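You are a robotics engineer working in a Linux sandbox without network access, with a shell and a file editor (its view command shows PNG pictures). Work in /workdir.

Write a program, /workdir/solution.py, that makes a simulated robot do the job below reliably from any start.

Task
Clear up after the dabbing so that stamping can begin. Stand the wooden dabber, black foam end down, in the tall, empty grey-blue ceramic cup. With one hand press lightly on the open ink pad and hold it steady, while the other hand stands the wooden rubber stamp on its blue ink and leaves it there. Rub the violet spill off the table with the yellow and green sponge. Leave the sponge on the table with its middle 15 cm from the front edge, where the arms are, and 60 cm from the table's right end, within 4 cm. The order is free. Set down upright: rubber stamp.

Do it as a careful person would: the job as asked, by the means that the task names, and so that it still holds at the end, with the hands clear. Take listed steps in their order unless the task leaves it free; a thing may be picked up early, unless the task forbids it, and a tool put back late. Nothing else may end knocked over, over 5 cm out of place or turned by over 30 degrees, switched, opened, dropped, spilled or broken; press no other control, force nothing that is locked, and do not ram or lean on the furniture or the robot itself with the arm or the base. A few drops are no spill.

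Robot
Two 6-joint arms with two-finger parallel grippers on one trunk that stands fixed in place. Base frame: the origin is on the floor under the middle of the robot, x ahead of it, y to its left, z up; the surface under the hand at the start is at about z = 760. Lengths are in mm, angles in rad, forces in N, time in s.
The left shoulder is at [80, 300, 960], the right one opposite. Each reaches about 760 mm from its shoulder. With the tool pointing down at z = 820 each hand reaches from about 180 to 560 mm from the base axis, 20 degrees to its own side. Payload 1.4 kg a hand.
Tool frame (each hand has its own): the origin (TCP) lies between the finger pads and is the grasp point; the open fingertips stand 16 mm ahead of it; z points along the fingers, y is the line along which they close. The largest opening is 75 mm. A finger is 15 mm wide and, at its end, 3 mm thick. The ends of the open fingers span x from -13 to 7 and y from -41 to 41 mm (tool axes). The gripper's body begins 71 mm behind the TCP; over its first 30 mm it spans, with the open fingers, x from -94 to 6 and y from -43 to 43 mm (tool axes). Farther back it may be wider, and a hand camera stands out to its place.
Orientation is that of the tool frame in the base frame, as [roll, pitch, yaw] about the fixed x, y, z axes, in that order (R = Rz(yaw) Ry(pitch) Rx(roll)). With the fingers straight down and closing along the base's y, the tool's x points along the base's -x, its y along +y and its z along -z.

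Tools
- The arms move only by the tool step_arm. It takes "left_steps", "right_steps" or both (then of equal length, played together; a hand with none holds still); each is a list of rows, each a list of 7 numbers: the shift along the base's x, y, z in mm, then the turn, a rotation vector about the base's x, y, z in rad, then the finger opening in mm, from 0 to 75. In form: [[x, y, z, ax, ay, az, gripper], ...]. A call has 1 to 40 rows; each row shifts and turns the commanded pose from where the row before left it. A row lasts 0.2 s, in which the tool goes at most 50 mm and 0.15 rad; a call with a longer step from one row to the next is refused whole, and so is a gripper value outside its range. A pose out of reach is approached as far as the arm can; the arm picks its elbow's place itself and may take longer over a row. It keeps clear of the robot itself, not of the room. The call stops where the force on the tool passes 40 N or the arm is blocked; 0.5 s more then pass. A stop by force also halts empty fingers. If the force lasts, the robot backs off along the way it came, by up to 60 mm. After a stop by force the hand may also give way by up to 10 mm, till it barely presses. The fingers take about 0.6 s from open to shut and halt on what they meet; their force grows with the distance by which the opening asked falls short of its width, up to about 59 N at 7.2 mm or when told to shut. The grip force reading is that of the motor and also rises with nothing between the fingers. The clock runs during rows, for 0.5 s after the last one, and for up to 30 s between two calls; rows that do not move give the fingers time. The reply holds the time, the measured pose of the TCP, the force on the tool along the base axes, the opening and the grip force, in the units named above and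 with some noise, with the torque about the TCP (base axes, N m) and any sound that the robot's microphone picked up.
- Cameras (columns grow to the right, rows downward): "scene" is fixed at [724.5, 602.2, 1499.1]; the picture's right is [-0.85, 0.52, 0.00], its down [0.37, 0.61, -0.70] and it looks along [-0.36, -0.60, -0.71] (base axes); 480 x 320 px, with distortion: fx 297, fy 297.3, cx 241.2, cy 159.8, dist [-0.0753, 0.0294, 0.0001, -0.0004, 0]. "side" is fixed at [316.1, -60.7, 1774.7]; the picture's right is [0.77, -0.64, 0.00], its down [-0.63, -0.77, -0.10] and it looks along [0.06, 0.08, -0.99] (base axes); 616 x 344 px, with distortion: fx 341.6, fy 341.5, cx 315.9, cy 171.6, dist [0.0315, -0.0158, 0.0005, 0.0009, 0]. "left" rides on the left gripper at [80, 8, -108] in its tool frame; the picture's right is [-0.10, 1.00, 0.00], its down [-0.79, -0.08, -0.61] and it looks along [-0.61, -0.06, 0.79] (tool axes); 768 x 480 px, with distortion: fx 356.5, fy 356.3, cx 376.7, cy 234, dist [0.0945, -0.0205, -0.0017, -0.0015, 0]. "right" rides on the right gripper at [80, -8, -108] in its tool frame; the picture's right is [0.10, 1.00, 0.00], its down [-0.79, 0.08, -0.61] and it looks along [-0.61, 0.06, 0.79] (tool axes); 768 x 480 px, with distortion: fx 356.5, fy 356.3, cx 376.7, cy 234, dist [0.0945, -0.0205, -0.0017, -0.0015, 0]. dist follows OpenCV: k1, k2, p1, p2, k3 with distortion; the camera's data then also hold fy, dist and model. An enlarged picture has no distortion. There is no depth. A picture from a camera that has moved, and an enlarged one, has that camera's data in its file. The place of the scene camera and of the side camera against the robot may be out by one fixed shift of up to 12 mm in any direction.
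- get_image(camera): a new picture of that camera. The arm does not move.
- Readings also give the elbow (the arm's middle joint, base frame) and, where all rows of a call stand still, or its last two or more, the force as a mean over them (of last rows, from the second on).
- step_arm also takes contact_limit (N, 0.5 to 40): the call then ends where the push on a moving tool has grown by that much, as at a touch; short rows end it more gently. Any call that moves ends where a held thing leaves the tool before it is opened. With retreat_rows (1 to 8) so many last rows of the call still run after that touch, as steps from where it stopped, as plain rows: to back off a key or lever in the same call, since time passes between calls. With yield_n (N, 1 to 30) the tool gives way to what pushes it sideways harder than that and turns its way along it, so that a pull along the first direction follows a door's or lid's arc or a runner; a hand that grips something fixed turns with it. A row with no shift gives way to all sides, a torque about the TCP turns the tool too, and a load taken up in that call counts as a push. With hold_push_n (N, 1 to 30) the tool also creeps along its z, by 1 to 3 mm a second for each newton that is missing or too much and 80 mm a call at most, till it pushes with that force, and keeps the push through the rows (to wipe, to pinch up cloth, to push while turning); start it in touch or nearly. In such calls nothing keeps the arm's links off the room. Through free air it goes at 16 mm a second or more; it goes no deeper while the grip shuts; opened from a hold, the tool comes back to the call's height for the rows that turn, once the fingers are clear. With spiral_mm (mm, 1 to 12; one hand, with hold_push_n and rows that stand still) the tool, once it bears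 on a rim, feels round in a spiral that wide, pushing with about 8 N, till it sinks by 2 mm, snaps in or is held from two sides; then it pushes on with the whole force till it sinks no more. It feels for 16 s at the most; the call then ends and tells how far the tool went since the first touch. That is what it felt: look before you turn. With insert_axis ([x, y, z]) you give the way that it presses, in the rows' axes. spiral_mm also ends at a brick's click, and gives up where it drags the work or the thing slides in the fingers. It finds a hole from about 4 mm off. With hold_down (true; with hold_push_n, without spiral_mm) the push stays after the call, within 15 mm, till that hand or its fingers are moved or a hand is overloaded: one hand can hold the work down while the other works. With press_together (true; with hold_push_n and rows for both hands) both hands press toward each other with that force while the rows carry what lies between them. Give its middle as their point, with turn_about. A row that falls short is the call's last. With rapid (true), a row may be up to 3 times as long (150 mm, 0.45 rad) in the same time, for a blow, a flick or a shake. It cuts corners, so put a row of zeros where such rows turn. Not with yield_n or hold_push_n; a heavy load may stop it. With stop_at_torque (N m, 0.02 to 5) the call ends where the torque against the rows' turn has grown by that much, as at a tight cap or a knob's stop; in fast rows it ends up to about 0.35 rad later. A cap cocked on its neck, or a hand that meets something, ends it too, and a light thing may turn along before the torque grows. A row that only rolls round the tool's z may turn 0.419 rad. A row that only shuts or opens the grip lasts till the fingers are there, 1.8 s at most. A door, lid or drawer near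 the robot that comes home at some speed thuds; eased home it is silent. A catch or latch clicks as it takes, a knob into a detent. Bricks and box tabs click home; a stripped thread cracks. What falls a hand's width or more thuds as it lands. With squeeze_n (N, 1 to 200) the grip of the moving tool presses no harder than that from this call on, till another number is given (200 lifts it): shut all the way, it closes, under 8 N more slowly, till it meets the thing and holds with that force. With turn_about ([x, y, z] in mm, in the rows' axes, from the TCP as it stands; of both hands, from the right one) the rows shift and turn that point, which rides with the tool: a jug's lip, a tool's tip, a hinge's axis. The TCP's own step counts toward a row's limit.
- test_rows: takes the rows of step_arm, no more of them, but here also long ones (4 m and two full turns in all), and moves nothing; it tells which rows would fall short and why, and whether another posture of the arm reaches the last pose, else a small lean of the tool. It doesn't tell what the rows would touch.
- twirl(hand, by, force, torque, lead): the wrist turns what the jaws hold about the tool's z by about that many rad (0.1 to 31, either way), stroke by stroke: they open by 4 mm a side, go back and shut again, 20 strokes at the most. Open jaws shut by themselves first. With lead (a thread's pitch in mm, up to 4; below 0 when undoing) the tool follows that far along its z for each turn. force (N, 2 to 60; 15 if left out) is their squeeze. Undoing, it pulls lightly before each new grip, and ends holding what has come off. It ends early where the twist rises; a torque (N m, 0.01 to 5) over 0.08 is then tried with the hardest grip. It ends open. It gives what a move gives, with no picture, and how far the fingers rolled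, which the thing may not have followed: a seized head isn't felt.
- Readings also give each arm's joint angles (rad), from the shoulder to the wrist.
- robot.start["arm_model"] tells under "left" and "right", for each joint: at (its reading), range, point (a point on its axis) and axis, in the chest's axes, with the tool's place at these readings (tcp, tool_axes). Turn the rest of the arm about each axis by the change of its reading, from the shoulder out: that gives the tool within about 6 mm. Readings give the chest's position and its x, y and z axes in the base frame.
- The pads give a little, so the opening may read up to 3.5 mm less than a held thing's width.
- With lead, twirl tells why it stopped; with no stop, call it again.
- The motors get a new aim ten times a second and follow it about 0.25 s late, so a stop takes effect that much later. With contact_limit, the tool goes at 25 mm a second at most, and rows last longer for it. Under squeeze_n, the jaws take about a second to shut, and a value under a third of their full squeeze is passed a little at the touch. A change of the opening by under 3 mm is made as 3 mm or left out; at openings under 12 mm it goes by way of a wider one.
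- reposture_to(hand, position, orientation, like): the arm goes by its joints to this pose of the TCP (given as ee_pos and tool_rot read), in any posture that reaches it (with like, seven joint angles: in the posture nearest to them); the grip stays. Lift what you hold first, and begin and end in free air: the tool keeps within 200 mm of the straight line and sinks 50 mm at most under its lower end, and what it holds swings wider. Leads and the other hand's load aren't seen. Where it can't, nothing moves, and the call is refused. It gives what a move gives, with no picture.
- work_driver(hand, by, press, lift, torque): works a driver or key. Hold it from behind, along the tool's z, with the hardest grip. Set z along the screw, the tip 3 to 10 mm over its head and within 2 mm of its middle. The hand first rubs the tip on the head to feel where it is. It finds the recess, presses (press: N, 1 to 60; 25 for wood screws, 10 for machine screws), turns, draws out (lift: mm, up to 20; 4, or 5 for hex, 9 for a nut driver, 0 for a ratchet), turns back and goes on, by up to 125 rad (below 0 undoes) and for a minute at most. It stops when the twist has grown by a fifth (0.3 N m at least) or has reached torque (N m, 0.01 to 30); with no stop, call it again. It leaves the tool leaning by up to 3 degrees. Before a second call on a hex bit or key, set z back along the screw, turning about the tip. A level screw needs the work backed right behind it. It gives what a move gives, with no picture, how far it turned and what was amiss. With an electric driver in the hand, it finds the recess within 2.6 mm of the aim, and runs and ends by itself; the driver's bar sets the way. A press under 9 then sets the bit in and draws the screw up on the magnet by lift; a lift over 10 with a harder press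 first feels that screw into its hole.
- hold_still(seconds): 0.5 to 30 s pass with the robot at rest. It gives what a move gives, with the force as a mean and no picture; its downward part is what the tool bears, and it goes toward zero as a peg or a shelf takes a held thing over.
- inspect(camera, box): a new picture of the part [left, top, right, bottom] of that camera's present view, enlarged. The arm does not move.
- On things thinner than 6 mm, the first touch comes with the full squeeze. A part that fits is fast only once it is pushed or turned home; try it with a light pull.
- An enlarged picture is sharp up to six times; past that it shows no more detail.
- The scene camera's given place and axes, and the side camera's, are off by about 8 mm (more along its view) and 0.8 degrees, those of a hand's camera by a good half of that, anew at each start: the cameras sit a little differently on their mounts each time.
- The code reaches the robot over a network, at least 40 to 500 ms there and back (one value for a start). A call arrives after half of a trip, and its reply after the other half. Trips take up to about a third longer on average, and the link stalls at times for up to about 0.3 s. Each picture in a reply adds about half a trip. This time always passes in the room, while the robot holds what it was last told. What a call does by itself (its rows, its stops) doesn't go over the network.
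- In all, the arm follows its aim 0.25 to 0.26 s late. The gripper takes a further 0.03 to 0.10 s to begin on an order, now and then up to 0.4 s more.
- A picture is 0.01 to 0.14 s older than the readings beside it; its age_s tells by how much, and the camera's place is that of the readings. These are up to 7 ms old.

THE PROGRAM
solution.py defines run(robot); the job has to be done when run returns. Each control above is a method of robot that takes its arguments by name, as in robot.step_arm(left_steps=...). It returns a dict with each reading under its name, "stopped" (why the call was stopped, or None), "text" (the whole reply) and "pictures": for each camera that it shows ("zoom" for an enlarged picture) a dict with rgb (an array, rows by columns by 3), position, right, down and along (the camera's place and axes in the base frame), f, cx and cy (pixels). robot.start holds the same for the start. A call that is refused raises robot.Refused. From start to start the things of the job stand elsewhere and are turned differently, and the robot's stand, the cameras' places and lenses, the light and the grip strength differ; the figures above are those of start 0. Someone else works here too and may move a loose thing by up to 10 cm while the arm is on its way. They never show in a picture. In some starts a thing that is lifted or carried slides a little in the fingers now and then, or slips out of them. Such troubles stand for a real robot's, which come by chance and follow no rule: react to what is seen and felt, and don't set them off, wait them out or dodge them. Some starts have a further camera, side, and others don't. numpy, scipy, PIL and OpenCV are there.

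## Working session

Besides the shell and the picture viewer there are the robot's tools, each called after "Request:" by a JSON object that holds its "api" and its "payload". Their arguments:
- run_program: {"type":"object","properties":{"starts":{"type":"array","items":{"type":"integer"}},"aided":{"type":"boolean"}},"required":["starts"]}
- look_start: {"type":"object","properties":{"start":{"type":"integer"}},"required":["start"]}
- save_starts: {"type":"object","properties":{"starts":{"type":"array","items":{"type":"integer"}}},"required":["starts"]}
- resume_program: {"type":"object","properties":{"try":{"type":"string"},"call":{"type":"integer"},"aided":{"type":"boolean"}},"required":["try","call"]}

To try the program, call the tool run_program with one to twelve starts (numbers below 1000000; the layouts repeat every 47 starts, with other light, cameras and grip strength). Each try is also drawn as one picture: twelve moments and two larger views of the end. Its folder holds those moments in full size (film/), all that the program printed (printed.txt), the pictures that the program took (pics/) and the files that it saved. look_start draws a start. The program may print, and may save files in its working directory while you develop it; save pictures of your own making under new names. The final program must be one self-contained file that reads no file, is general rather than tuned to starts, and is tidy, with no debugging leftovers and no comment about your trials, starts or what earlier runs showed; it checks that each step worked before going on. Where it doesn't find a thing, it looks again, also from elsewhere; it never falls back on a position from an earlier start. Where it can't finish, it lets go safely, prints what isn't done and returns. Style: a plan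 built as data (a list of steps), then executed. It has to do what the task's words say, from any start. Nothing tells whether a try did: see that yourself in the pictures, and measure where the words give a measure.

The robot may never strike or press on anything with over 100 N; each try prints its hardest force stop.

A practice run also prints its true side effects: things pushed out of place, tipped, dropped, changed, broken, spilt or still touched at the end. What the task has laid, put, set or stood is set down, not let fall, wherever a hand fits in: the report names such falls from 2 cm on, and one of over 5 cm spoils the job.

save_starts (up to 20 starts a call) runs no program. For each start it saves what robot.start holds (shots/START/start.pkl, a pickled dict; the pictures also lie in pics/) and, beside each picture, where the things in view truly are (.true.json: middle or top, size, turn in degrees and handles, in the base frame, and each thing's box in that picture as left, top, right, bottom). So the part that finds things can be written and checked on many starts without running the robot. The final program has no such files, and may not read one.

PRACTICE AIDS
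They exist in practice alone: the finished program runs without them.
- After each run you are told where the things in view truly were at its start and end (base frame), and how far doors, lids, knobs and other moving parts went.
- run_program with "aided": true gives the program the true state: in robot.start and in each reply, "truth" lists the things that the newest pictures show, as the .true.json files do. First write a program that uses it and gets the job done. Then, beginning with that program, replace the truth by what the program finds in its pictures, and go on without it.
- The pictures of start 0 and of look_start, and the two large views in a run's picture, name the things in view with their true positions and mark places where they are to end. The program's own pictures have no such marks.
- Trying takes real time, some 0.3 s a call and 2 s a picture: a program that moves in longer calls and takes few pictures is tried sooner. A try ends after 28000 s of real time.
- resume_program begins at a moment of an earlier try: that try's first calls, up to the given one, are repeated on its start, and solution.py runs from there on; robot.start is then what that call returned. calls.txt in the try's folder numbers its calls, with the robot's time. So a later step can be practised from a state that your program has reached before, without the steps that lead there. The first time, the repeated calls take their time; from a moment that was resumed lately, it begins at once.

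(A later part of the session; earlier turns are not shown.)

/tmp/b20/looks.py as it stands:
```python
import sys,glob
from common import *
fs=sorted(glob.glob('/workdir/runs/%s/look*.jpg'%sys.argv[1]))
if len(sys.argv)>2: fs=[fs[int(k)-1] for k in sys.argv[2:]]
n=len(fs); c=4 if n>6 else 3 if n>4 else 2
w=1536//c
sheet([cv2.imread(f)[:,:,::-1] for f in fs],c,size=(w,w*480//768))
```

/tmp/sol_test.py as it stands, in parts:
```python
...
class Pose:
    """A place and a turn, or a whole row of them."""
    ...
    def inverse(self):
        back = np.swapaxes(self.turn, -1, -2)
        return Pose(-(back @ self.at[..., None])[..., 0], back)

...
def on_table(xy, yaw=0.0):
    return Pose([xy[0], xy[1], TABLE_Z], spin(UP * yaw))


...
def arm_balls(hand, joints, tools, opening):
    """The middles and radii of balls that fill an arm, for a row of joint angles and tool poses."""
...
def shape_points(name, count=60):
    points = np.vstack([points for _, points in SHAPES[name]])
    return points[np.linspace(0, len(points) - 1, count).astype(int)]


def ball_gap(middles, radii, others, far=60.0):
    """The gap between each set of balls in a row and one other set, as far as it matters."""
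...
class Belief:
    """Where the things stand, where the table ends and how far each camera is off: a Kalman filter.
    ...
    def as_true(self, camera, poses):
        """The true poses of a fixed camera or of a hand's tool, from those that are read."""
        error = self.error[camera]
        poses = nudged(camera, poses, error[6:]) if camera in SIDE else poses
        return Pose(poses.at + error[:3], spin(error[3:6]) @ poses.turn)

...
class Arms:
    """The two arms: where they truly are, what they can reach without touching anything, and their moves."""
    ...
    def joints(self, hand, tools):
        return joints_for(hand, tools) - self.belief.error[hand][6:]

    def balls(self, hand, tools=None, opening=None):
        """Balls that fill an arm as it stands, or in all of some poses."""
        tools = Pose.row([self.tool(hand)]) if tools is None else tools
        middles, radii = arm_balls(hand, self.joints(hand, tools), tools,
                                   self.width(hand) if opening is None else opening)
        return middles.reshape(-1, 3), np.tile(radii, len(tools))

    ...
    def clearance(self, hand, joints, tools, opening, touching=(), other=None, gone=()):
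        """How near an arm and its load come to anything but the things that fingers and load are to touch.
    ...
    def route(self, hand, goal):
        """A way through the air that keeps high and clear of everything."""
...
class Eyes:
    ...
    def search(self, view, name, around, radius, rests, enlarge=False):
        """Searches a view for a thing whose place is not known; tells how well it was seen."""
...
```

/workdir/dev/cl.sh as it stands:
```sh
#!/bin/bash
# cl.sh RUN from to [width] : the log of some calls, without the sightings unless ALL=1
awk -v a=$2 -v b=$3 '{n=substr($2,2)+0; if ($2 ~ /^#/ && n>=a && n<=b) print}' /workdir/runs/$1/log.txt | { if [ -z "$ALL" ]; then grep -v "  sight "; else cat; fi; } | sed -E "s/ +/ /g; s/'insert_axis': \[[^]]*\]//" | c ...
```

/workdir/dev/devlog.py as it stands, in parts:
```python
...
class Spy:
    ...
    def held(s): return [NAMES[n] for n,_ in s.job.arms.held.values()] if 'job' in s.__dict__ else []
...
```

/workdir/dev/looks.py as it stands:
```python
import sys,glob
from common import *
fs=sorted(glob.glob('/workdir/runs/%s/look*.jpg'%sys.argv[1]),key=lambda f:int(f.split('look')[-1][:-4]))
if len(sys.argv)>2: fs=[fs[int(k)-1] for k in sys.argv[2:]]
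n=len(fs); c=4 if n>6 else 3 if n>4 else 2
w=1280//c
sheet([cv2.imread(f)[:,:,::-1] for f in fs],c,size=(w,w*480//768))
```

View /workdir/runs/041_start300070/film.png

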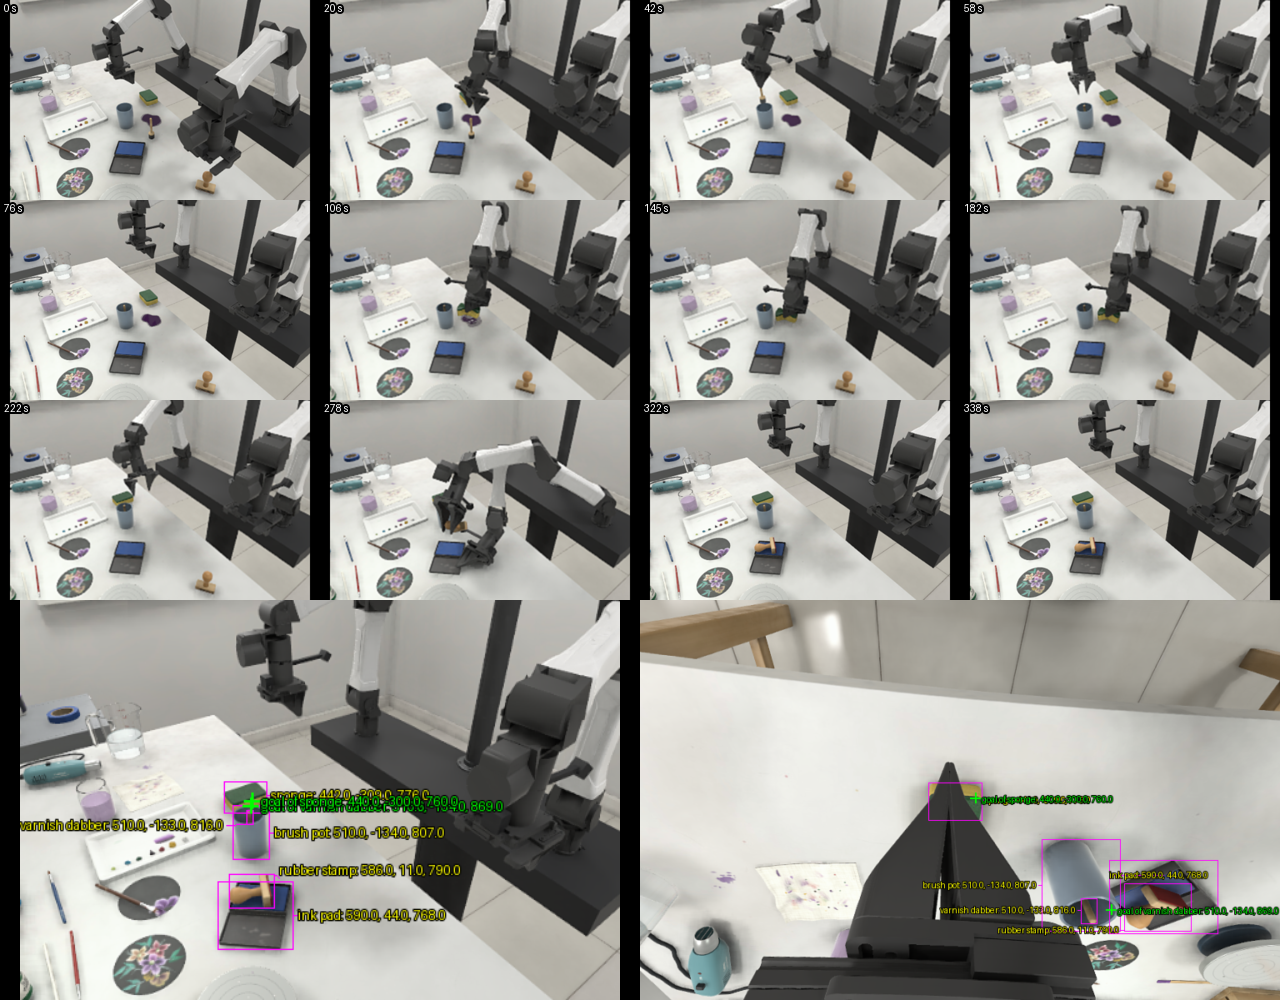

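```bash
cd /workdir/dev; ./cl.sh 041_start300070 137 183 230
```

```text
 226.2 #137 r 16 [-135.4 -160.8 79.5] -> [ 273. -326.3 968.1] F [ 3.3 -0.3 0.3] w 75.1 0.1 
 226.2 #137 NOTE left 0 0
 226.2 #137 NOTE STEP stand the stamp on the held pad
 226.2 #137 NOTE TRY
 226.2 #137 NOTE press left 1.5040717774434036 0.7122304000718671 [-8.5 55. 15.9]
 226.2 #137 NOTE press right 1.6996421074589887 0.39782740481148005 [-45.1 31.1 10.3]
 231.2 #138 l 6 [127.7 -54.5 -71.4] -> [406.6 267.8 901.4] F [0.3 1.9 3.2] w 66.1 0.1 
 231.2 #139 look 20 left stamp 0.99 cam [ 0.4 0. -0.6] [ 0.7 1.2 -0.5 4. 0.1 -1.3] 
 233.4 #140 l 4 [ 6.1 20.6 -20.8] -> [410.5 286.1 879.3] F [-0.7 0.7 2.8] w 66.1 0.0 
 233.4 #141 look 21 left stamp 0.81 cam [ 0.5 -0.2 -2.2] [ 0.7 1.2 -0.4 4. -0. -1.2] 
 235.0 #142 l 2 [ 13. 5.4 -12.3] -> [419.4 291.2 861. ] F [-6.3 -1.6 2.9] w 66.1 0.1 
 236.0 #143 l 1 [4.1 0.3 6. ] -> [424.9 291.2 866.6] F [-2.2 -0.1 -0.4] w 66.1 0.1 
 236.0 #144 look 22 left None 0.00 cam [ 0.7 -1. -2.5] [ 0.6 1.2 -0.4 4. -0. -1.3] 
 237.5 #145 l 1 [-0.6 2.3 0. ] -> [425.2 292. 866.4] F [-0.7 -0.6 -1.9] w 66.1 0.0 
 238.4 #146 l 1 [-0.4 1.7 0. ] -> [425.3 293.8 866.5] F [-0.4 -0.7 -0.9] w 66.1 0.1 
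 240.2 #147 l 5 [ 18. 5.2 -28.8] -> [443.1 298.5 841.4] F [-2.6 -0.2 0.7] w 66.1 0.2 
 241.2 #148 l 1 [ 0.2 0.5 -3.7] -> [443.3 300.8 837. ] F [ 0.1 -1.3 1.1] w 66.1 0.2 
 243.7 #149 l 5 [0. 0. 0.] -> [445.6 300.4 838.8] F [-1. -0.2 0.8] w 28.8 33.5 {'squeeze_n': 35} 
 245.2 #150 l 4 [-0.6 0.1 39.7] -> [441.1 302.5 870.1] F [ 2.1 -0.8 -4.6] w 28.8 34.4 
 245.2 #151 look 23 left None 0.00 cam [ 0.7 -0.9 -2.3] [ 0.6 1.2 -0.4 4. -0. -1.3] load 0.87 at [49.9 0.3 34.9] axis [-80.8 -0.8 -58.9] err [-10.1 3.7 1.9]
 245.2 #151 NOTE press right 1.8070877687527072 0.4037367947090562 [-45.1 31.1 10.3]
 247.5 #152 l 2 [-2.3 39.9 0. ] -> [439.6 341.5 871.1] F [ 0.1 -0.3 -2.5] w 28.8 33.9 
 252.2 #153 r 19 [210. 300.4 -16.2] -> [481.1 -27.3 954.9] F [-4.1 -4.3 1.2] w 0.0 17.5 
 252.2 #154 look 24 right pad 0.98 cam [-0.1 0.2 -0.3] [-0.8 1.4 -1.1 3.8 1.4 -3.3] 
 254.8 #155 r 7 [ 83.9 132.5 -136.2] -> [566.7 104.4 822.3] F [-5.2 -7.1 3.3] w 0.0 17.2 
 254.8 #156 look 25 right None 0.00 cam [-0. 0.1 -0.1] [-0.8 1.4 -1.1 3.8 1.4 -3.3] 
 256.5 #157 r 2 [ -0.6 7.4 -11. ] -> [566.3 113.4 811.7] F [-5.4 -8.2 3.7] w 0.0 17.4 
 263.3 #158 r 30 [0. 0. 0.] -> [558.6 107.9 789.4] F [-0.4 -1.1 5.6] w 0.0 16.9 {'hold_push_n': 3.0, , 'hold_down': True} 
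 263.3 #158 NOTE pressed [-2.6 0.3 1.8]
 263.3 #158 NOTE hold -33.94286595096145 37.241130554251015 4.862994848235871 [-0.4, -1.1, 5.6]
 269.1 #159 l 23 [ 71.4 -277. 28.5] -> [535.6 102.1 914.8] F [-7.6 11.5 -2.2] w 29.2 35.6 
 270.6 #160 l 4 [-24.3 -37.1 -14.4] -> [532.8 79.1 907.4] F [ 0.3 11.1 0.3] w 29.3 37.1 
 271.8 #161 l 2 [-21.5 -14.1 -7. ] -> [470.9 18.2 881. ] F [ 5.8 -2.7 1. ] w 29.2 35.9 
 273.5 #162 l 5 [40.4 46.8 19.4] -> [508.6 51.8 897.3] F [ 9.9 -6.6 0.8] w 28.6 33.9 
 274.5 #163 l 1 [ 2.7 13.2 3.1] -> [513.1 57.5 901.3] F [ 5. -6. -1.] w 28.6 33.8 
 274.5 #164 look 26 left pad 0.51 cam [ 0.3 -0.1 -1.6] [ 0.7 1.4 -0.4 3.9 -0.1 -1.2] load 0.34 at [49.9 0.3 34.9] axis [-80.8 -0.8 -58.9] err [ 2.5 -0.9 -29.9]
 278.2 #165 l 11 [ 53.4 -55.2 -8.5] -> [565.4 19.1 903.3] F [ 0.9 -1.3 1.7] w 28.6 33.3 
 279.4 #166 l 2 [ 1.1 -16.8 -10.5] -> [566.9 4.8 890. ] F [-5.6 7.5 -0.4] w 28.6 32.8 
 279.4 #167 look 27 left None 0.00 cam [ 0.1 -0. -0.7] [ 0.6 1.4 -0.4 3.8 -0.1 -1.2] load 0.24 at [49.9 0.3 34.9] axis [-80.8 -0.8 -58.9] err [ 11.3 3.8 -17.7]
 281.8 #169 l 3 [ 0.9 -2.6 -24.4] -> [567.7 1.1 866.2] F [ 1.4 -1.8 0.4] w 28.6 33.5 
 281.8 #169 NOTE hold -35.3953726947974 37.66201127474392 4.0010701896684395 [-0.8, -1.1, 6.6]
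 285.1 #170 l 13 [0. 0. 0.] -> [569.7 -0.5 841.2] F [ 1.1 -0.9 3.7] w 28.6 33.3 {'hold_push_n': 2.2, } 
 287.2 #171 NOTE moved rubber stamp [ 22. 5. -13.] to [573. 14. 809.] tilt 52
 287.2 #171 l 4 [0. 0. 0.] -> [569.6 -1. 831.8] F [ 1.6 -1.5 0.3] w 59.8 0.3 
 288.8 #172 NOTE moved rubber stamp [-3. 3. 1.] to [570. 17. 810.] tilt 49
 288.8 #172 l 4 [-0.6 0.5 40. ] -> [566.4 2.8 855.4] F [ 5.5 -5.5 -2.2] w 59.8 0.1 
 289.9 #173 NOTE moved rubber stamp [ 18. -6. -20.] to [588. 11. 790.] tilt 90
 289.9 #173 l 2 [ 2.6 -3.3 16.4] -> [569.4 -1.1 872.6] F [ 5.6 -5.2 -0.8] w 59.8 0.0 
 294.5 #174 l 18 [-295.2 331.5 99. ] -> [278.3 329.5 984.6] F [ 4.3 -0.5 2.2] w 59.8 0.1 
 296.5 #175 NOTE moved rubber stamp [-2. -1. 0.] to [586. 10. 790.] tilt 90
 296.5 #175 r 6 [ 8.7 8.1 30. ] -> [558. 107.4 790.6] F [-0.7 -0.8 3.8] w 0.0 17.1 
 298.2 #176 r 5 [ 8.6 8.5 27.4] -> [558. 107.4 792.6] F [-2.5 -4.1 1.5] w 0.0 17.1 
 300.0 #177 r 5 [ 8.6 8.5 25.4] -> [562. 111.3 800.3] F [-0.1 -0.6 -0.8] w 0.0 17.5 
 301.4 #178 r 3 [-4.5 -4. 27.5] -> [559.3 109.6 829.8] F [ 3.4 4.6 -3.2] w 0.0 18.1 
 306.8 #179 r 23 [-288.7 -438.1 137.7] -> [ 272.6 -327.2 976.2] F [-0.8 0.2 -1. ] w 0.0 16.9 
 310.6 #180 l 15 [ 214.3 -298.4 -79.2] -> [488.5 33.3 905.7] F [-9.2 4.4 -2. ] w 59.8 0.1 
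 310.6 #181 look 28 left stamp 0.70 cam [ 0.8 0.5 -0. ] [ 0.6 1.5 -0.5 4.3 0.3 -1.5] 
 310.6 #182 look 29 left None 0.00 cam [1.1 0.2 0.7] [ 0.6 1.5 -0.7 4.5 0.4 -1.7] 
 310.6 #182 NOTE stamp [-20. -6.6 16. ] 109.17647120428661
 310.6 #182 NOTE TRY
 318.4 #183 l 15 [-215.2 295.8 63.2] -> [277.6 325.8 966.5] F [ 4.5 -0.4 2.2] w 59.8 0.2 
 318.4 #183 NOTE press left 1.2299236339740753 0.7478971073124909 [-4.7 45.4 16.6]
 318.4 #183 NOTE press right 0.7162010686599564 0.3787012908618843 [-46.7 23. 10.3]
 318.4 #183 NOTE SETBACK Setback('the stamp is out of reach')
```

View /workdir/runs/041_start300070/film/09_278s.png

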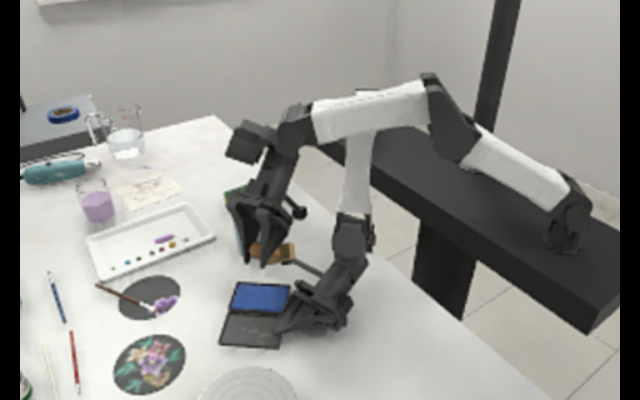

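```bash
cd /workdir/dev; python3 looks.py 041_start300070 23 25 26 27 28 29; cat devlog.py | head -120
```

```text
# development only: logs what the program sees and does against the truth
import sys,time; sys.path.insert(0,'/workdir/dev')
import numpy as np, cv2
from dv import NAMES, truepose, draw
np.set_printoptions(linewidth=200,suppress=True,precision=1)
class Spy:
    def __init__(s,robot,G):
        s.robot=robot; s.start=robot.start; s.Refused=robot.Refused; s.truth={}; s.f=open('log.txt','w'); s.n=0; s.G=G; s.t=0; s.note(robot.start); s.k=0; s.stains=[]
        s.cfg=eval(open('/workdir/dev/cfg.txt').read()); s.drops=list(s.cfg.get('drop',[])); s.rng=np.random.default_rng(int(abs(s.start['left_ee_pos'][0]*1e3+s.start['right_ee_pos'][1]*77))+s.cfg.get('seed',0))
        if s.cfg.get('noside'): s.start=dict(s.start,pictures={c:p for c,p in s.start['pictures'].items() if c!='side'})
    def say(s,*a): print('%6.1f #%d'%(s.t,s.n),*a,file=s.f,flush=True)
    def held(s): return [NAMES[n] for n,_ in s.job.arms.held.values()] if 'job' in s.__dict__ else []
    def note(s,r):
        s.t=r.get('time',s.t)
        for t in r.get('truth') or []:
            if 'centre' in t:
                o=s.truth.get(t['name']); s.truth[t['name']]=t
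                if o and t['name'] in NAMES.values() and np.abs(np.array(o['centre'])-t['centre']).max()>1.5 and (t['name'] in('ink pad','brush pot') or t['name'] not in s.held()): s.say('NOTE moved',t['name'],np.array(t['centre'])-o['centre'],'to',np.array(t['centre']),'tilt',t.get('tilt'))
    def trouble(s,k):
        if 'job' not in s.__dict__: return
        for h,(n,g) in s.job.arms.held.items():
            rows=k.get(h+'_steps')
            if n in s.drops and rows and len(rows)>=4 and len(k)==1 and s.job.arms.tool(h).at[2]>800+10*(n!='sponge') and s.rng.random()<.5:
                i=s.rng.integers(1,len(rows)); w=min(s.job.arms.width(h)+(8 if n!='sponge' else 45),75)
                rows[i:]=[r[:6]+[w] for r in rows[i:i+3]]+[[0]*6+[w]]*max(0,i+4-len(rows))+rows[i+3:]+[[0]*6+[rows[0][6]]]*3
                del rows[40:]; s.drops.remove(n); s.say('NOTE SETBACK (forced drop of the %s)'%n)
    def __getattr__(s,name):
        f=getattr(s.robot,name)
        def call(**k):
            if name=='step_arm': s.trouble(k)
            r=f(**k); s.n+=1; s.note(r)
            if name in('step_arm','hold_still'):
                for h in('left','right'):
                    if h+'_steps' in k or name=='hold_still':
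                        R=np.array(k.get(h+'_steps',[[0]*7]))
                        s.say(' ',h[0],len(R),R[:,:3].sum(0),'->',np.array(r[h+'_ee_pos']),'F',np.array(r[h+'_ft_force']),'w',r[h+'_grip_width'],r[h+'_grip_force'],{a:b for a,b in k.items() if 'steps' not in a} or '',r['stopped'] or '', r['text'][-300:] if 'sound' in r['text'].lower() or 'hear' in r['text'].lower() else '')
            return r
        return call
def attach(G,spy):
    Eyes,Belief=G['Eyes'],G['Belief']; SH=G['SHAPES']
    sight=Belief.sight
    def sight2(s,view,name):
        r=sight(s,view,name); o=''
        t=spy.truth.get(NAMES[name])
        if t: o='err %s tilt %s'%((s.middle(name)-t['centre']),t.get('tilt'))
        spy.say('    sight',view.camera,name,'OK' if r else 'NO',np.round(s.last[1:4],2).tolist(),s.last[4][:3],o); return r
    Belief.sight=sight2
    look=Eyes.look; recs=[]
    def picture(job,view,area,found):
        im=view.sample(view.rgb,view.project(area)); im[~found[2]]//=2; m=im.copy(); m[found[1]]=(255,160,0); m[found[0]]=(255,0,255)
        spy.stains=spy.stains+[cv2.resize(np.vstack([im,m])[:,:,::-1],None,fx=1.4,fy=1.4,interpolation=cv2.INTER_NEAREST)]; cv2.imwrite('stains.png',np.hstack(spy.stains))
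    G['Job'].picture=picture
    def look2(s,hand,name=None):
        s.last_load=None; v,r=look(s,hand,name); im=v.rgb.copy(); im[v.open<.5]//=2
        for n,p in s.arms.standing().items():
            if (s.belief.middle(n)-v.eye.at)@v.eye.turn[:,2]>60: draw(v,SH[n],p,im)
        o=''
        if s.last_load and hand in s.arms.held:
            n,g=s.arms.held[hand]; draw(v,SH[n],s.last_load[1],im,(0,255,0)); p=s.arms.tool(hand)*g; t=spy.truth.get(NAMES[n])
            o='load %.2f at %s axis %s'%(s.last_load[0],g.at,g.turn[:,2]*100)+(' err %s'%(p(G['MIDDLE'][n])-t['centre']) if t else '')
        spy.k+=1; cv2.putText(im,'%d %s %s %.2f'%(spy.k,hand,name,r),(5,470),0,1,(255,255,0),2); cv2.imwrite('look%02d.jpg'%spy.k,im[:,:,::-1])
        spy.say('look',spy.k,hand,name,'%.2f'%r,'cam',s.belief.error[hand][:3],np.degrees(s.belief.error[hand][6:]),o); return v,r
    Eyes.look=look2
```

View /workdir/dev/v.png

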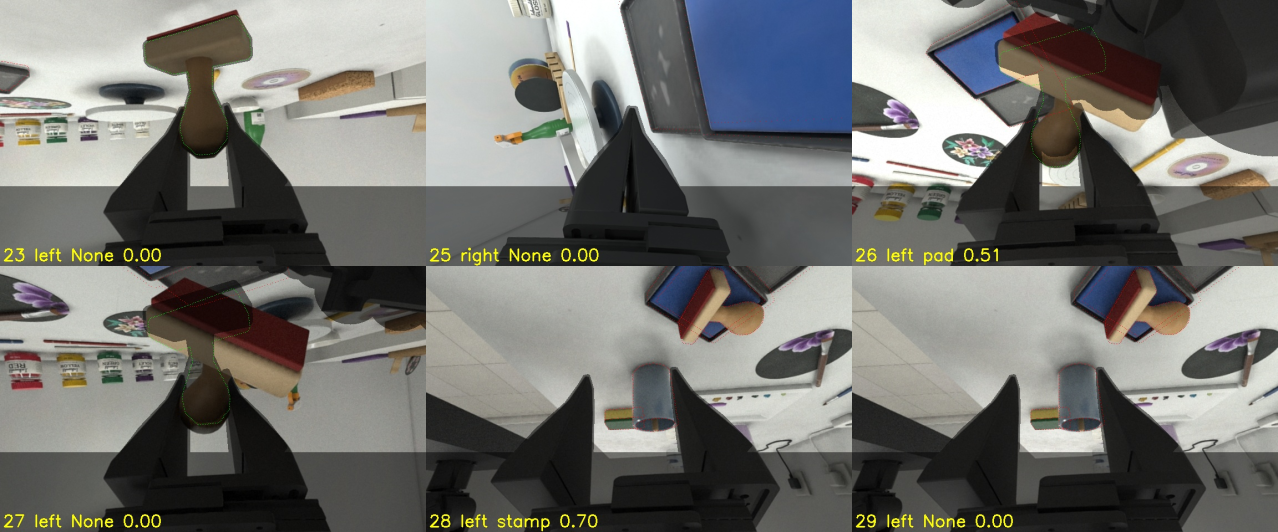

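```bash
cd /workdir/dev; R=../runs/041_start300070; ls $R/pics | grep json | tr '\n' ' '; cat $R/pics/$(ls $R/pics | grep 'left.json' | tail -1) | head -c 900; echo; sed -n '/^def arm_balls/,$p' p2_arm.py; grep -n "def shape_points" -B1 -A14 p*.py; cat fk; sed -n 1,200p fake.py 2>/dev/null | head -150
```

```text
000_left.json 000_right.json 000_scene.json 000_side.json 006_scene.json 007_zoom.json 008_zoom.json 009_zoom.json 010_zoom.json 011_zoom.json 012_side.json 013_left.json 014_right.json 015_scene.json 016_side.json 018_right.json 021_right.json 024_right.json 035_right.json 039_right.json 040_scene.json 052_right.json 055_scene.json 056_side.json 058_right.json 061_right.json 063_scene.json 064_zoom.json 065_side.json 066_zoom.json 069_right.json 073_right.json 075_right.json 077_right.json 082_right.json 143_right.json 147_right.json 154_scene.json 155_zoom.json 156_side.json 157_zoom.json 159_left.json 163_right.json 166_left.json 169_left.json 172_left.json 179_left.json 183_right.json 185_right.json 194_left.json 198_left.json 199_scene.json 213_left.json 214_left.json 217_scene.json 218_side.json 219_scene.json 220_side.json 221_scene.json 222_side.json 223_scene.json 224_side.json 226_right.json {"position": [493.5, 153.2, 963.5], "right": [0.9853, -0.105, 0.1343], "down": [-0.1655, -0.4001, 0.9015], "along": [-0.0409, -0.9104, -0.4115], "f": 356.5, "cx": 376.7, "cy": 234.0, "fy": 356.3, "dist": [0.0945, -0.0205, -0.0017, -0.0015, 0], "model": "radial", "age_s": 0.047}
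def arm_balls(hand, joints, tools, opening):
    """The middles and radii of balls that fill an arm, for a row of joint angles and tool poses."""
    shoulder, elbow, wrist, motor = links_for(hand, joints)[1]
    own = gripper_balls(opening)
    links = [motor, wrist, elbow, (shoulder + elbow) / 2] + [wrist + (elbow - wrist) * s for s in (0.25, 0.5, 0.75)]
    return (np.concatenate([tools(own[:, :3]), np.stack(links, 1)], 1),
            np.append(own[:, 3], [42, 48, 50, 45, 45, 45, 45]))


def solids_of(parts):
    """Each part as a box with rounded upright edges: (middle, half sizes, corner radius)."""
    solids = []
    for _, points in parts:
        middle, half = (points.max(0) + points.min(0)) / 2, np.ptp(points, axis=0) / 2
        spare = norm(half[:2]) - norm((points - middle)[:, :2], axis=1).max()
        solids.append((middle, half, min(spare / (np.sqrt(2) - 1), half[:2].min())))
    return solids


SOLIDS = {name: solids_of(parts) for name, parts in SHAPES.items()}
# The far right of the table, seen from its front edge: other things may stand there, so the arms keep out.
SOLIDS["clutter"] = [(np.array([560.0, -800.0, 90.0]), np.array([320.0, 320.0, 90.0]), 0.0)]
# The robot's trunk, beam, mast and arm bases, with the room that its own guard keeps round them.
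SOLIDS["stand"] = [(np.array([x, y, top / 2]), np.array([deep, wide, top / 2]), corner)
                   for x, y, deep, wide, top, corner in
                   [(0, 0, 168, 390, 850, 0), (0, 0, 110, 390, 880, 0), (0, 0, 45, 45, 1750, 45),
                    (60, 300, 68, 68, 1000, 68), (60, -300, 68, 68, 1000, 68)]]


def outside(a, b):
    """The distance to a right-angled corner, from those to its two sides."""
    return np.sqrt(np.maximum(a, 0) ** 2 + np.maximum(b, 0) ** 2) + np.minimum(np.maximum(a, b), 0)


def distance_to(name, pose, points):
    """How far points lie from a thing."""
    x, y, z = np.moveaxis((points - pose.at) @ pose.turn, -1, 0)
    nearest = np.inf
    for middle, half, corner in SOLIDS[name]:
        long, wide = np.abs(x - middle[0]) - half[0] + corner, np.abs(y - middle[1]) - half[1] + corner
        nearest = np.minimum(nearest, outside(outside(long, wide) - corner, np.abs(z - middle[2]) - half[2]))
    return nearest


def shape_points(name, count=60):
    points = np.vstack([points for _, points in SHAPES[name]])
    return points[np.linspace(0, len(points) - 1, count).astype(int)]


def ball_gap(middles, radii, others, far=60.0):
    """The gap between each set of balls in a row and one other set, as far as it matters."""
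    centres, sizes = others
    gaps = np.full(middles.shape[:2], far)
    for group in np.array_split(np.arange(len(centres)), 1 + len(centres) // 30):
        middle = centres[group].mean(0)
        reach = (norm(centres[group] - middle, axis=1) + sizes[group]).max() + radii + far
        near = np.einsum("ijk,ijk->ij", middles - middle, middles - middle) < reach ** 2
        if near.any():
            found = (cdist(centres[group], middles[near]) - sizes[group, None]).min(0)
            gaps[near] = np.minimum(gaps[near], found - np.broadcast_to(radii, near.shape)[near])
    return gaps.min(1)
p2_arm.py-156-
p2_arm.py:157:def shape_points(name, count=60):
p2_arm.py-158-    points = np.vstack([points for _, points in SHAPES[name]])
p2_arm.py-159-    return points[np.linspace(0, len(points) - 1, count).astype(int)]
p2_arm.py-160-
p2_arm.py-161-
p2_arm.py-162-def ball_gap(middles, radii, others, far=60.0):
p2_arm.py-163-    """The gap between each set of balls in a row and one other set, as far as it matters."""
p2_arm.py-164-    centres, sizes = others
p2_arm.py-165-    gaps = np.full(middles.shape[:2], far)
p2_arm.py-166-    for group in np.array_split(np.arange(len(centres)), 1 + len(centres) // 30):
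p2_arm.py-167-        middle = centres[group].mean(0)
p2_arm.py-168-        reach = (norm(centres[group] - middle, axis=1) + sizes[group]).max() + radii + far
p2_arm.py-169-        near = np.einsum("ijk,ijk->ij", middles - middle, middles - middle) < reach ** 2
p2_arm.py-170-        if near.any():
p2_arm.py-171-            found = (cdist(centres[group], middles[near]) - sizes[group, None]).min(0)
#!/bin/bash
export OMP_NUM_THREADS=1 OPENBLAS_NUM_THREADS=1; cd /workdir/dev; python3 fake.py "$@" > fk.out 2>&1; if grep -q Traceback fk.out; then sed -n '/^"""$/,/^"""$/p' fk.out | tail -8; tail -4 fk.out; else cut -c1-230 fk.out; fi
# development only: kinematic stand-in for the robot and the eyes, to test the planning
import sys,time,pickle,io,contextlib
import p7_job
from p7_job import *
np.set_printoptions(linewidth=200,suppress=True,precision=1)
LAY=pickle.load(open('/workdir/dev/lay.pkl','rb'))
WID={'dabber':8,'stamp':30,'sponge':26}
class Fake:
    class Refused(Exception): pass
    def __init__(s,lay,rng,move=0,drop=None):
        s.W={n:Pose(*p) for n,p in lay['things'].items()}; s.blot=lay['blot']; s.front=Pose(*lay['front']); s.corner=Pose(*lay['corner'])
        s.T={h:Pose([397,300*SIDE[h],886],aimed(0,0)) for h in SIDE}; s.w=dict.fromkeys(SIDE,75.); s.held={}; s.t=0; s.n=0; s.rng=rng; s.wet=True; s.drop=drop; s.log=[]; s.dropped=''
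        for _ in range(move): s.shove(rng.choice(list(s.W)))
        s.start=s.read()
    def free(s,n,p):
        pts=p(shape_points(n)); f=s.front.inverse()(pts)
        return f[:,0].min()>10 and f[:,0].max()<420 and all(distance_to(o,q,pts).min()>6 for o,q in s.W.items() if o!=n) and norm((s.blot-p.at)[:,:2],axis=1).min()>30
    def shove(s,n):
        for _ in range(50):
            p=s.W[n].swung(UP*s.rng.uniform(-.4,.4),s.W[n].at).shifted(level(np.array(s.rng.uniform(0,7)))*s.rng.uniform(40,100))
            if s.free(n,p): s.W[n]=p; return
    def read(s):
        r=dict(stopped=None,time=s.t,pictures={})
        for h in SIDE:
            r[h+'_ee_pos']=s.T[h].at; r[h+'_tool_rot']=Rotation.from_matrix(s.T[h].turn).as_euler('xyz'); r[h+'_grip_width']=s.w[h]; r[h+'_grip_force']=20*(h in s.held); r[h+'_ft_force']=[0,0,5]
        return r
    def hold_still(s,seconds): return s.read()
    def step_arm(s,left_steps=None,right_steps=None,**o):
        h='left' if left_steps else 'right'; rows=np.array(left_steps or right_steps); s.n+=1; s.t+=.7+.2*len(rows)
        assert len(rows)<=40 and norm(rows[:,:3],axis=1).max()<=50 and norm(rows[:,3:6],axis=1).max()<=.15
        for r in rows:
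            s.T[h]=Pose(s.T[h].at+r[:3],spin(r[3:6])@s.T[h].turn)
            if h in s.held:
                n,g=s.held[h]; s.W[n]=s.T[h]*g
                if s.drop==n and s.W[n].at[2]>800 and s.rng.random()<.08:
                    for _ in range(30):
                        p=on_table(s.W[n].at+s.rng.normal(0,30,3),s.rng.uniform(0,7))*RESTS[n][s.rng.integers(1,len(RESTS[n]))][0]
                        if s.free(n,p): s.W[n]=p; del s.held[h]; s.drop=None; s.dropped='%s z%s x%s'%(p.at.round(),p.turn[:,2].round(1),p.turn[:,0].round(1)); break
        w=rows[-1,6]
        if 'hold_push_n' in o and not rows[:,:3].any():
            ax=np.array(o['insert_axis']); ax/=-ax[2]
            if h in s.held:
                n,g=s.held[h]; s.T[h]=s.T[h].shifted(ax*12-12*UP if len(rows)==35 else ax*14); s.W[n]=s.T[h]*g
                if len(rows)==35: s.wet=False
            else: s.T[h]=s.T[h].shifted((ax*12-12*UP)*('hold_down' in o))
        if 'squeeze_n' in o:
            n=min(WID,key=lambda n:distance_to(n,s.W[n],s.T[h].at[None])[0])
            if distance_to(n,s.W[n],s.T[h].at[None])[0]<14: s.held[h]=n,s.T[h].inverse()*s.W[n]
        if h in s.held and w>WID[s.held[h][0]]+5: del s.held[h]
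        s.w[h]=WID[s.held[h][0]] if h in s.held else w
        return s.read()
class V:
    def __init__(s,c): s.camera=c; s.open=None; s.carrier=R.T.get(c,Pose([700,600,1500])); s.mount=Pose(np.zeros(3))
    def scale(s,p): return 1
def einit(s,robot,belief,arms):
    s.robot,s.belief,s.arms=robot,belief,arms; s.fixed=['scene']
    s.mount={h:Pose([80,8*SIDE[h],-108]) for h in SIDE}
def know(s):
    for n,p in R.W.items():
        if n not in [x for x,_ in s.arms.held.values()] and not(n=='dabber' and norm((p.at-R.W['cup'].at)[:2])<20): s.belief.put(n,p,2.5); s.belief.lost.discard(n)
Eyes.__init__=einit; Eyes.view=lambda s,c:V(c); Eyes.zoom=lambda s,v,p:v
Eyes.look=lambda s,h,n=None:(know(s),(V(h),1.))[1]; Eyes.survey=lambda s,n,scan=True:(know(s),[])[1]; Eyes.unmoved=lambda s,h,n:True
p7_job.hide=lambda *a:None
R=None
def edge(views,frame,across,along,turns):
    if abs(wrap(frame.yaw-R.front.yaw))<1: return 1000,R.front
    if views[0].camera not in SIDE and not R.seen_end: return 0,frame
    return 300,Pose(R.corner.at,frame.turn)
p7_job.find_edge=edge; p7_job.find_spill=lambda v,a:R.blot
def stains(v,area):
    m=(norm(area[...,None,:2]-R.blot[::9,:2],axis=-1).min(-1)<4)&R.wet; return m,m,np.ones(m.shape,bool)
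p7_job.find_stains=stains
Job.wood_in_cup=lambda s,v: 100*(norm((R.W['dabber'].at-R.W['cup'].at)[:2])<20)
def trial(k,seed=0,move=0,drop=None,verbose=False):
    global R
    R=Fake(LAY[k],np.random.default_rng(seed*100+k),move,drop); R.seen_end=k==35 or seed%2; notes=[]
    Job.note=lambda s,*a: notes.append(a) or (verbose and sys.__stdout__.write('%d %s\n'%(R.t,a)))
    out=io.StringIO(); t=time.process_time()
    with contextlib.redirect_stdout(out):
        try: p7_job.run(R)
        except Setback as e: print('CRASH',e)
    pr=[a for a in notes if a[0]=='press']
    ok=[norm((R.W['dabber'].at-R.W['cup'].at)[:2])<10,norm(R.W['stamp'].at-R.W['pad'](INK))<12,not R.wet,norm((R.W['sponge'](MIDDLE['sponge'])-R.corner([150,600,0]))[:2])<15]
    return all(ok) and (drop or not out.getvalue()) and True,'%d/%d %s t%d cpu%d %s %s'%(k,seed,''.join('-+'[int(x)] for x in ok),R.t,time.process_time()-t,(R.dropped if drop else ' '.join('%s%.1f'%(a[1][0],a[2]) for a in pr)),'; '.join(dict.fromkeys(x.split(': ')[-1] for x in out.getvalue().splitlines())))
if __name__=='__main__':
    import argparse,multiprocessing as mp
    p=argparse.ArgumentParser(); p.add_argument('k',type=int,nargs='*'); p.add_argument('-s',type=int,default=0); p.add_argument('-m',type=int,default=0); p.add_argument('-d'); p.add_argument('-v',action='store_true'); p.add_argument('-a',action='store_true'); a=p.parse_args()
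    jobs=[(k,a.s,a.m,a.d,a.v) for k in a.k or range(47)]
    res=mp.Pool(2).starmap(trial,jobs,1) if len(jobs)>1 else [trial(*jobs[0])]
    for ok,t in res:
        if a.a or not ok: print(t)
    print(sum(ok for ok,_ in res),'of',len(res))
```

```bash
cd /workdir/dev; cat > rec70.py <<'EOF'
import json,pickle
from p7_job import *
np.set_printoptions(linewidth=200,suppress=True,precision=1)
R='../runs/041_start300070/pics/'
def eye(f):
    j=json.load(open(R+f)); return Pose(np.array(j['position']),np.array([j['right'],j['down'],j['along']]).T)
def mount(h):
    s=SIDE[h]; M=np.array([[-.10*s,1,0],[-.79,-.08*s,-.61],[-.61,-.06*s,.79]]).T
    return Pose(np.array([80,8*s,-108.]),Rotation.from_matrix(M).as_matrix())
def tool(f):
    h=f.split('_')[1][:-5]; e=eye(f); e=Pose(e.at,Rotation.from_matrix(e.turn).as_matrix()); return e*mount(h).inverse()
l0=tool('179_left.json'); l1=tool('194_left.json'); r=tool('185_right.json'); print(l0.at,l1.at,r.at)
l0=Pose([439.6,341.5,871.1],l0.turn); r=Pose([558.6,107.9,789.4],r.turn)
def rd(h,T,w): return {h+'_ee_pos':T.at,h+'_tool_rot':Rotation.from_matrix(T.turn).as_euler('xyz'),h+'_grip_width':w}
class Rb: start={**rd('left',l0,29),**rd('right',r,0)}
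b=Belief(); a=Arms(Rb,b); a.opening={'left':0,'right':0}
b.error['left'][6:]=rad([.6,1.2,-.4,4,0,-1.3]); b.error['right'][6:]=rad([-.8,1.4,-1.1,3.8,1.4,-3.3])
b.put('cup',on_table([510,-134,0]),3); b.put('pad',on_table([591,44,0],rad(-39)),3); b.put('sponge',on_table([442,-309,0]),3); b.put('stamp',on_table([443,300,0],rad(125)),3)
a.front=Pose([288,0,760],np.eye(3))
t149=b.as_true('left',Pose([445.6,300.4,838.8],l0.turn)); g=t149.inverse()*b.things['stamp']; print(g.at,g.turn[:,2])
a.held['left']='stamp',g
goal=b.as_true('left',Pose([511,51,899],l1.turn))
path=a.route('left',goal); j=a.joints('left',path)
gap=a.clearance('left',j,path,29)
load=path(g(shape_points('stamp',200))); lg=ball_gap(load,np.zeros(200),a.balls('right'))
m,rr=arm_balls('left',j,path,29); ag=ball_gap(m,rr,a.balls('right'))
for k in range(0,len(path),2): print(path.at[k],'%.0f arm %.0f load %.0f'%(gap[k],ag[k],lg[k]))
print('right cam',a.tool('right')([85,0,-114]))
EOF
python3 rec70.py
```

```text
[441.4 301.3 870.7] [513.2  56.5 901.1] [567.3 104.6 822.4]
[43.5 -7.3 45.6] [-0.8  0.  -0.6]
[422.5 343.5 865.4] 50 arm 60 load 60
[411.1 342.8 885.8] 50 arm 60 load 60
[397.6 342.  904.9] 50 arm 60 load 60
[381.9 341.1 922.3] 50 arm 60 load 60
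[402.  323.9 932.1] 50 arm 60 load 60
[424.9 302.7 938.9] 50 arm 60 load 60
[446.1 279.4 943.1] 50 arm 60 load 60
[464.9 254.2 944.7] 50 arm 60 load 54
[480.9 227.5 943.6] 46 arm 56 load 41
[493.7 199.6 940. ] 29 arm 39 load 32
[502.9 170.9 933.9] 20 arm 30 load 20
[508.2 142.1 925.4] 20 arm 30 load 12
[509.2 113.6 914.7] 12 arm 22 load 4
[505.9  86.1 902.1] 7 arm 17 load -1
[499.2  62.8 889.2] 8 arm 18 load 0
[499.2  62.8 889.2] 8 arm 18 load 0
[499.2  62.8 889.2] 8 arm 18 load 0
[499.2  62.8 889.2] 8 arm 18 load 0
right cam [487.  -12.5 819.8]
```

```bash
cd /workdir/dev; cat > lds.py <<'EOF'
import re,glob,collections,numpy as np
S=collections.defaultdict(list); X=[]
for f in sorted(glob.glob('/workdir/runs/0[234]*_start*/log.txt')):
    step=None; last=None
    for l in open(f):
        m=re.search(r'NOTE STEP (.*)',l)
        if m: step=m[1][:14]
        m=re.search(r'#(\d+) look (\d+).* load ([\d.-]+) at',l)
        if m: S[step].append((float(m[3]),f.split('/')[3],m[2]))
        m=re.search(r'NOTE press (\w+) ([\d.-]+) ([\d.]+)',l)
        if m: last=(m[1],round(float(m[3]),2))
        if 'NOTE pressed' in l: X.append(last+(f.split('/')[3],))
for k,v in S.items():
    a=np.array([x[0] for x in v]); print(k,len(a),np.percentile(a,[0,2,5,25,50,100]).round(2), sorted(v)[:8] if 'stand' in k else '')
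print(len(X),collections.Counter(x[0] for x in X)); print(sorted(X,key=lambda x:x[1])[:16])
EOF
python3 lds.py; grep -n "^RESTS" -B22 -A12 p*.py | cut -d- -f3- | cut -c1-130; grep -n "def agreement" -A28 p*.py | cut -d- -f3-
```

```text
stand the dabb 178 [0.   0.15 0.47 0.65 0.8  0.99] [(0.0, '025_start120', '12'), (0.0, '025_start120', '13'), (0.0, '025_start122', '11'), (0.0, '025_start122', '12'), (0.27, '025_start122', '16'), (0.29, '024_start100', '7'), (0.29, '030_start100', '8'), (0.43, '030_start135', '7')]
stand the stam 258 [0.   0.   0.   0.81 0.86 1.  ] [(0.0, '024_start104', '13'), (0.0, '024_start110', '13'), (0.0, '024_start114', '14'), (0.0, '024_start117', '13'), (0.0, '027_start127', '26'), (0.0, '027_start128', '26'), (0.0, '030_start115', '37'), (0.0, '030_start136', '34')]
rub the spill  261 [0.17 0.29 0.32 0.35 0.39 0.52] 
leave the spon 28 [0.31 0.32 0.34 0.36 0.39 0.43] 
74 Counter({'right': 70, 'left': 4})
[('right', 0.32, '030_start134'), ('right', 0.32, '030_start136'), ('right', 0.33, '024_start109'), ('right', 0.36, '037_start300055'), ('right', 0.4, '041_start300061'), ('right', 0.4, '041_start300070'), ('right', 0.42, '023_start22'), ('right', 0.43, '030_start140'), ('right', 0.45, '037_start300050'), ('right', 0.46, '025_start122'), ('right', 0.47, '024_start107'), ('right', 0.48, '027_start128'), ('right', 0.49, '023_start7'), ('right', 0.49, '033_start139'), ('right', 0.5, '041_start300066'), ('right', 0.51, '024_start117')]
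from p2_arm import *


# ---------------------------------------------------------------- finding things in a picture

def resting(name, turn):
    """The pose of a thing that lies on a level plane through the origin, turned so."""
    points = np.vstack([points for _, points in SHAPES[name]]) @ turn.T
    return Pose(-np.append((points.min(0) + points.max(0))[:2] / 2, points[:, 2].min()), turn)


# The ways in which each thing can rest, upright first, each with the turn after which it looks the same.
p3_find.py:13:RESTS = {
    "dabber": [(Pose(np.zeros(3)), 0), (resting("dabber", spin([0, rad(96), 0])), 2 * np.pi)],
    "stamp": [(Pose(np.zeros(3)), np.pi), (resting("stamp", spin([rad(90), 0, 0])), 2 * np.pi),
              (resting("stamp", spin([0, rad(109), 0])), 2 * np.pi)],
    "cup": [(Pose(np.zeros(3)), 0)],
    "pad": [(Pose(np.zeros(3)), 2 * np.pi)],
    "sponge": [(Pose(np.zeros(3)), np.pi), (resting("sponge", spin([np.pi, 0, 0])), np.pi)],
}
MIDDLE = {name: middle_of(parts) for name, parts in SHAPES.items()}


def candidates(view, name, around, radius, rests, count):
    """The likeliest places of a thing on the table near a point: (overlap, pose)."""
p1_vision.py:315:def agreement(view, parts, pose):
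    """How well the picture shows a shape at a pose (0 to 1), and how much of it is in view."""
    gap = np.clip(2.5 * view.scale(pose.at), 1.0, 3.0)
    scores, shown = {}, {}
    for colour, own, normals in outline(view, parts, pose, 2.0):
        pairs = view.project(pose(own))[:, None] + np.array([-gap, gap + 0.5])[:, None] * normals[:, None]
        inside, outside = view.sample(view.colour(colour), pairs).T
        seen = view.sample(view.open, pairs).min(1) > 0.99
        scores.setdefault(colour, []).extend(ramp(inside - outside, 0.05, 0.45)[seen])
        shown.setdefault(colour, []).extend(seen)
    means = [np.mean(scores[colour]) for colour in scores if np.mean(shown[colour]) > 0.3]
    if not means:
        return 0.0, 0.0
    return float(0.5 * np.mean(means) + 0.5 * np.min(means)), float(np.concatenate(list(shown.values())).mean())


def slide_shape(view, parts, pose, span):
    """Slides a shape over the picture by up to span pixels; gives the best overlap and its pose."""
    pixels = [view.project(pose(points)) for _, points in parts]
    every = np.vstack(pixels)
    shrink = max(1.0, np.ptp(every, axis=0).max() / 44)
    corner = every.min(0) - 4 * shrink
    size = np.ceil(np.ptp(every, axis=0) / shrink).astype(int) + 9
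    margin = int(np.ceil(span / shrink))
    warp = np.array([[shrink, 0, corner[0] - margin * shrink], [0, shrink, corner[1] - margin * shrink]])
    total = 0.0
    colours = list(dict.fromkeys(colour for colour, _ in parts))
    for colour in colours:
        mask = np.zeros(size[::-1], np.uint8)
```

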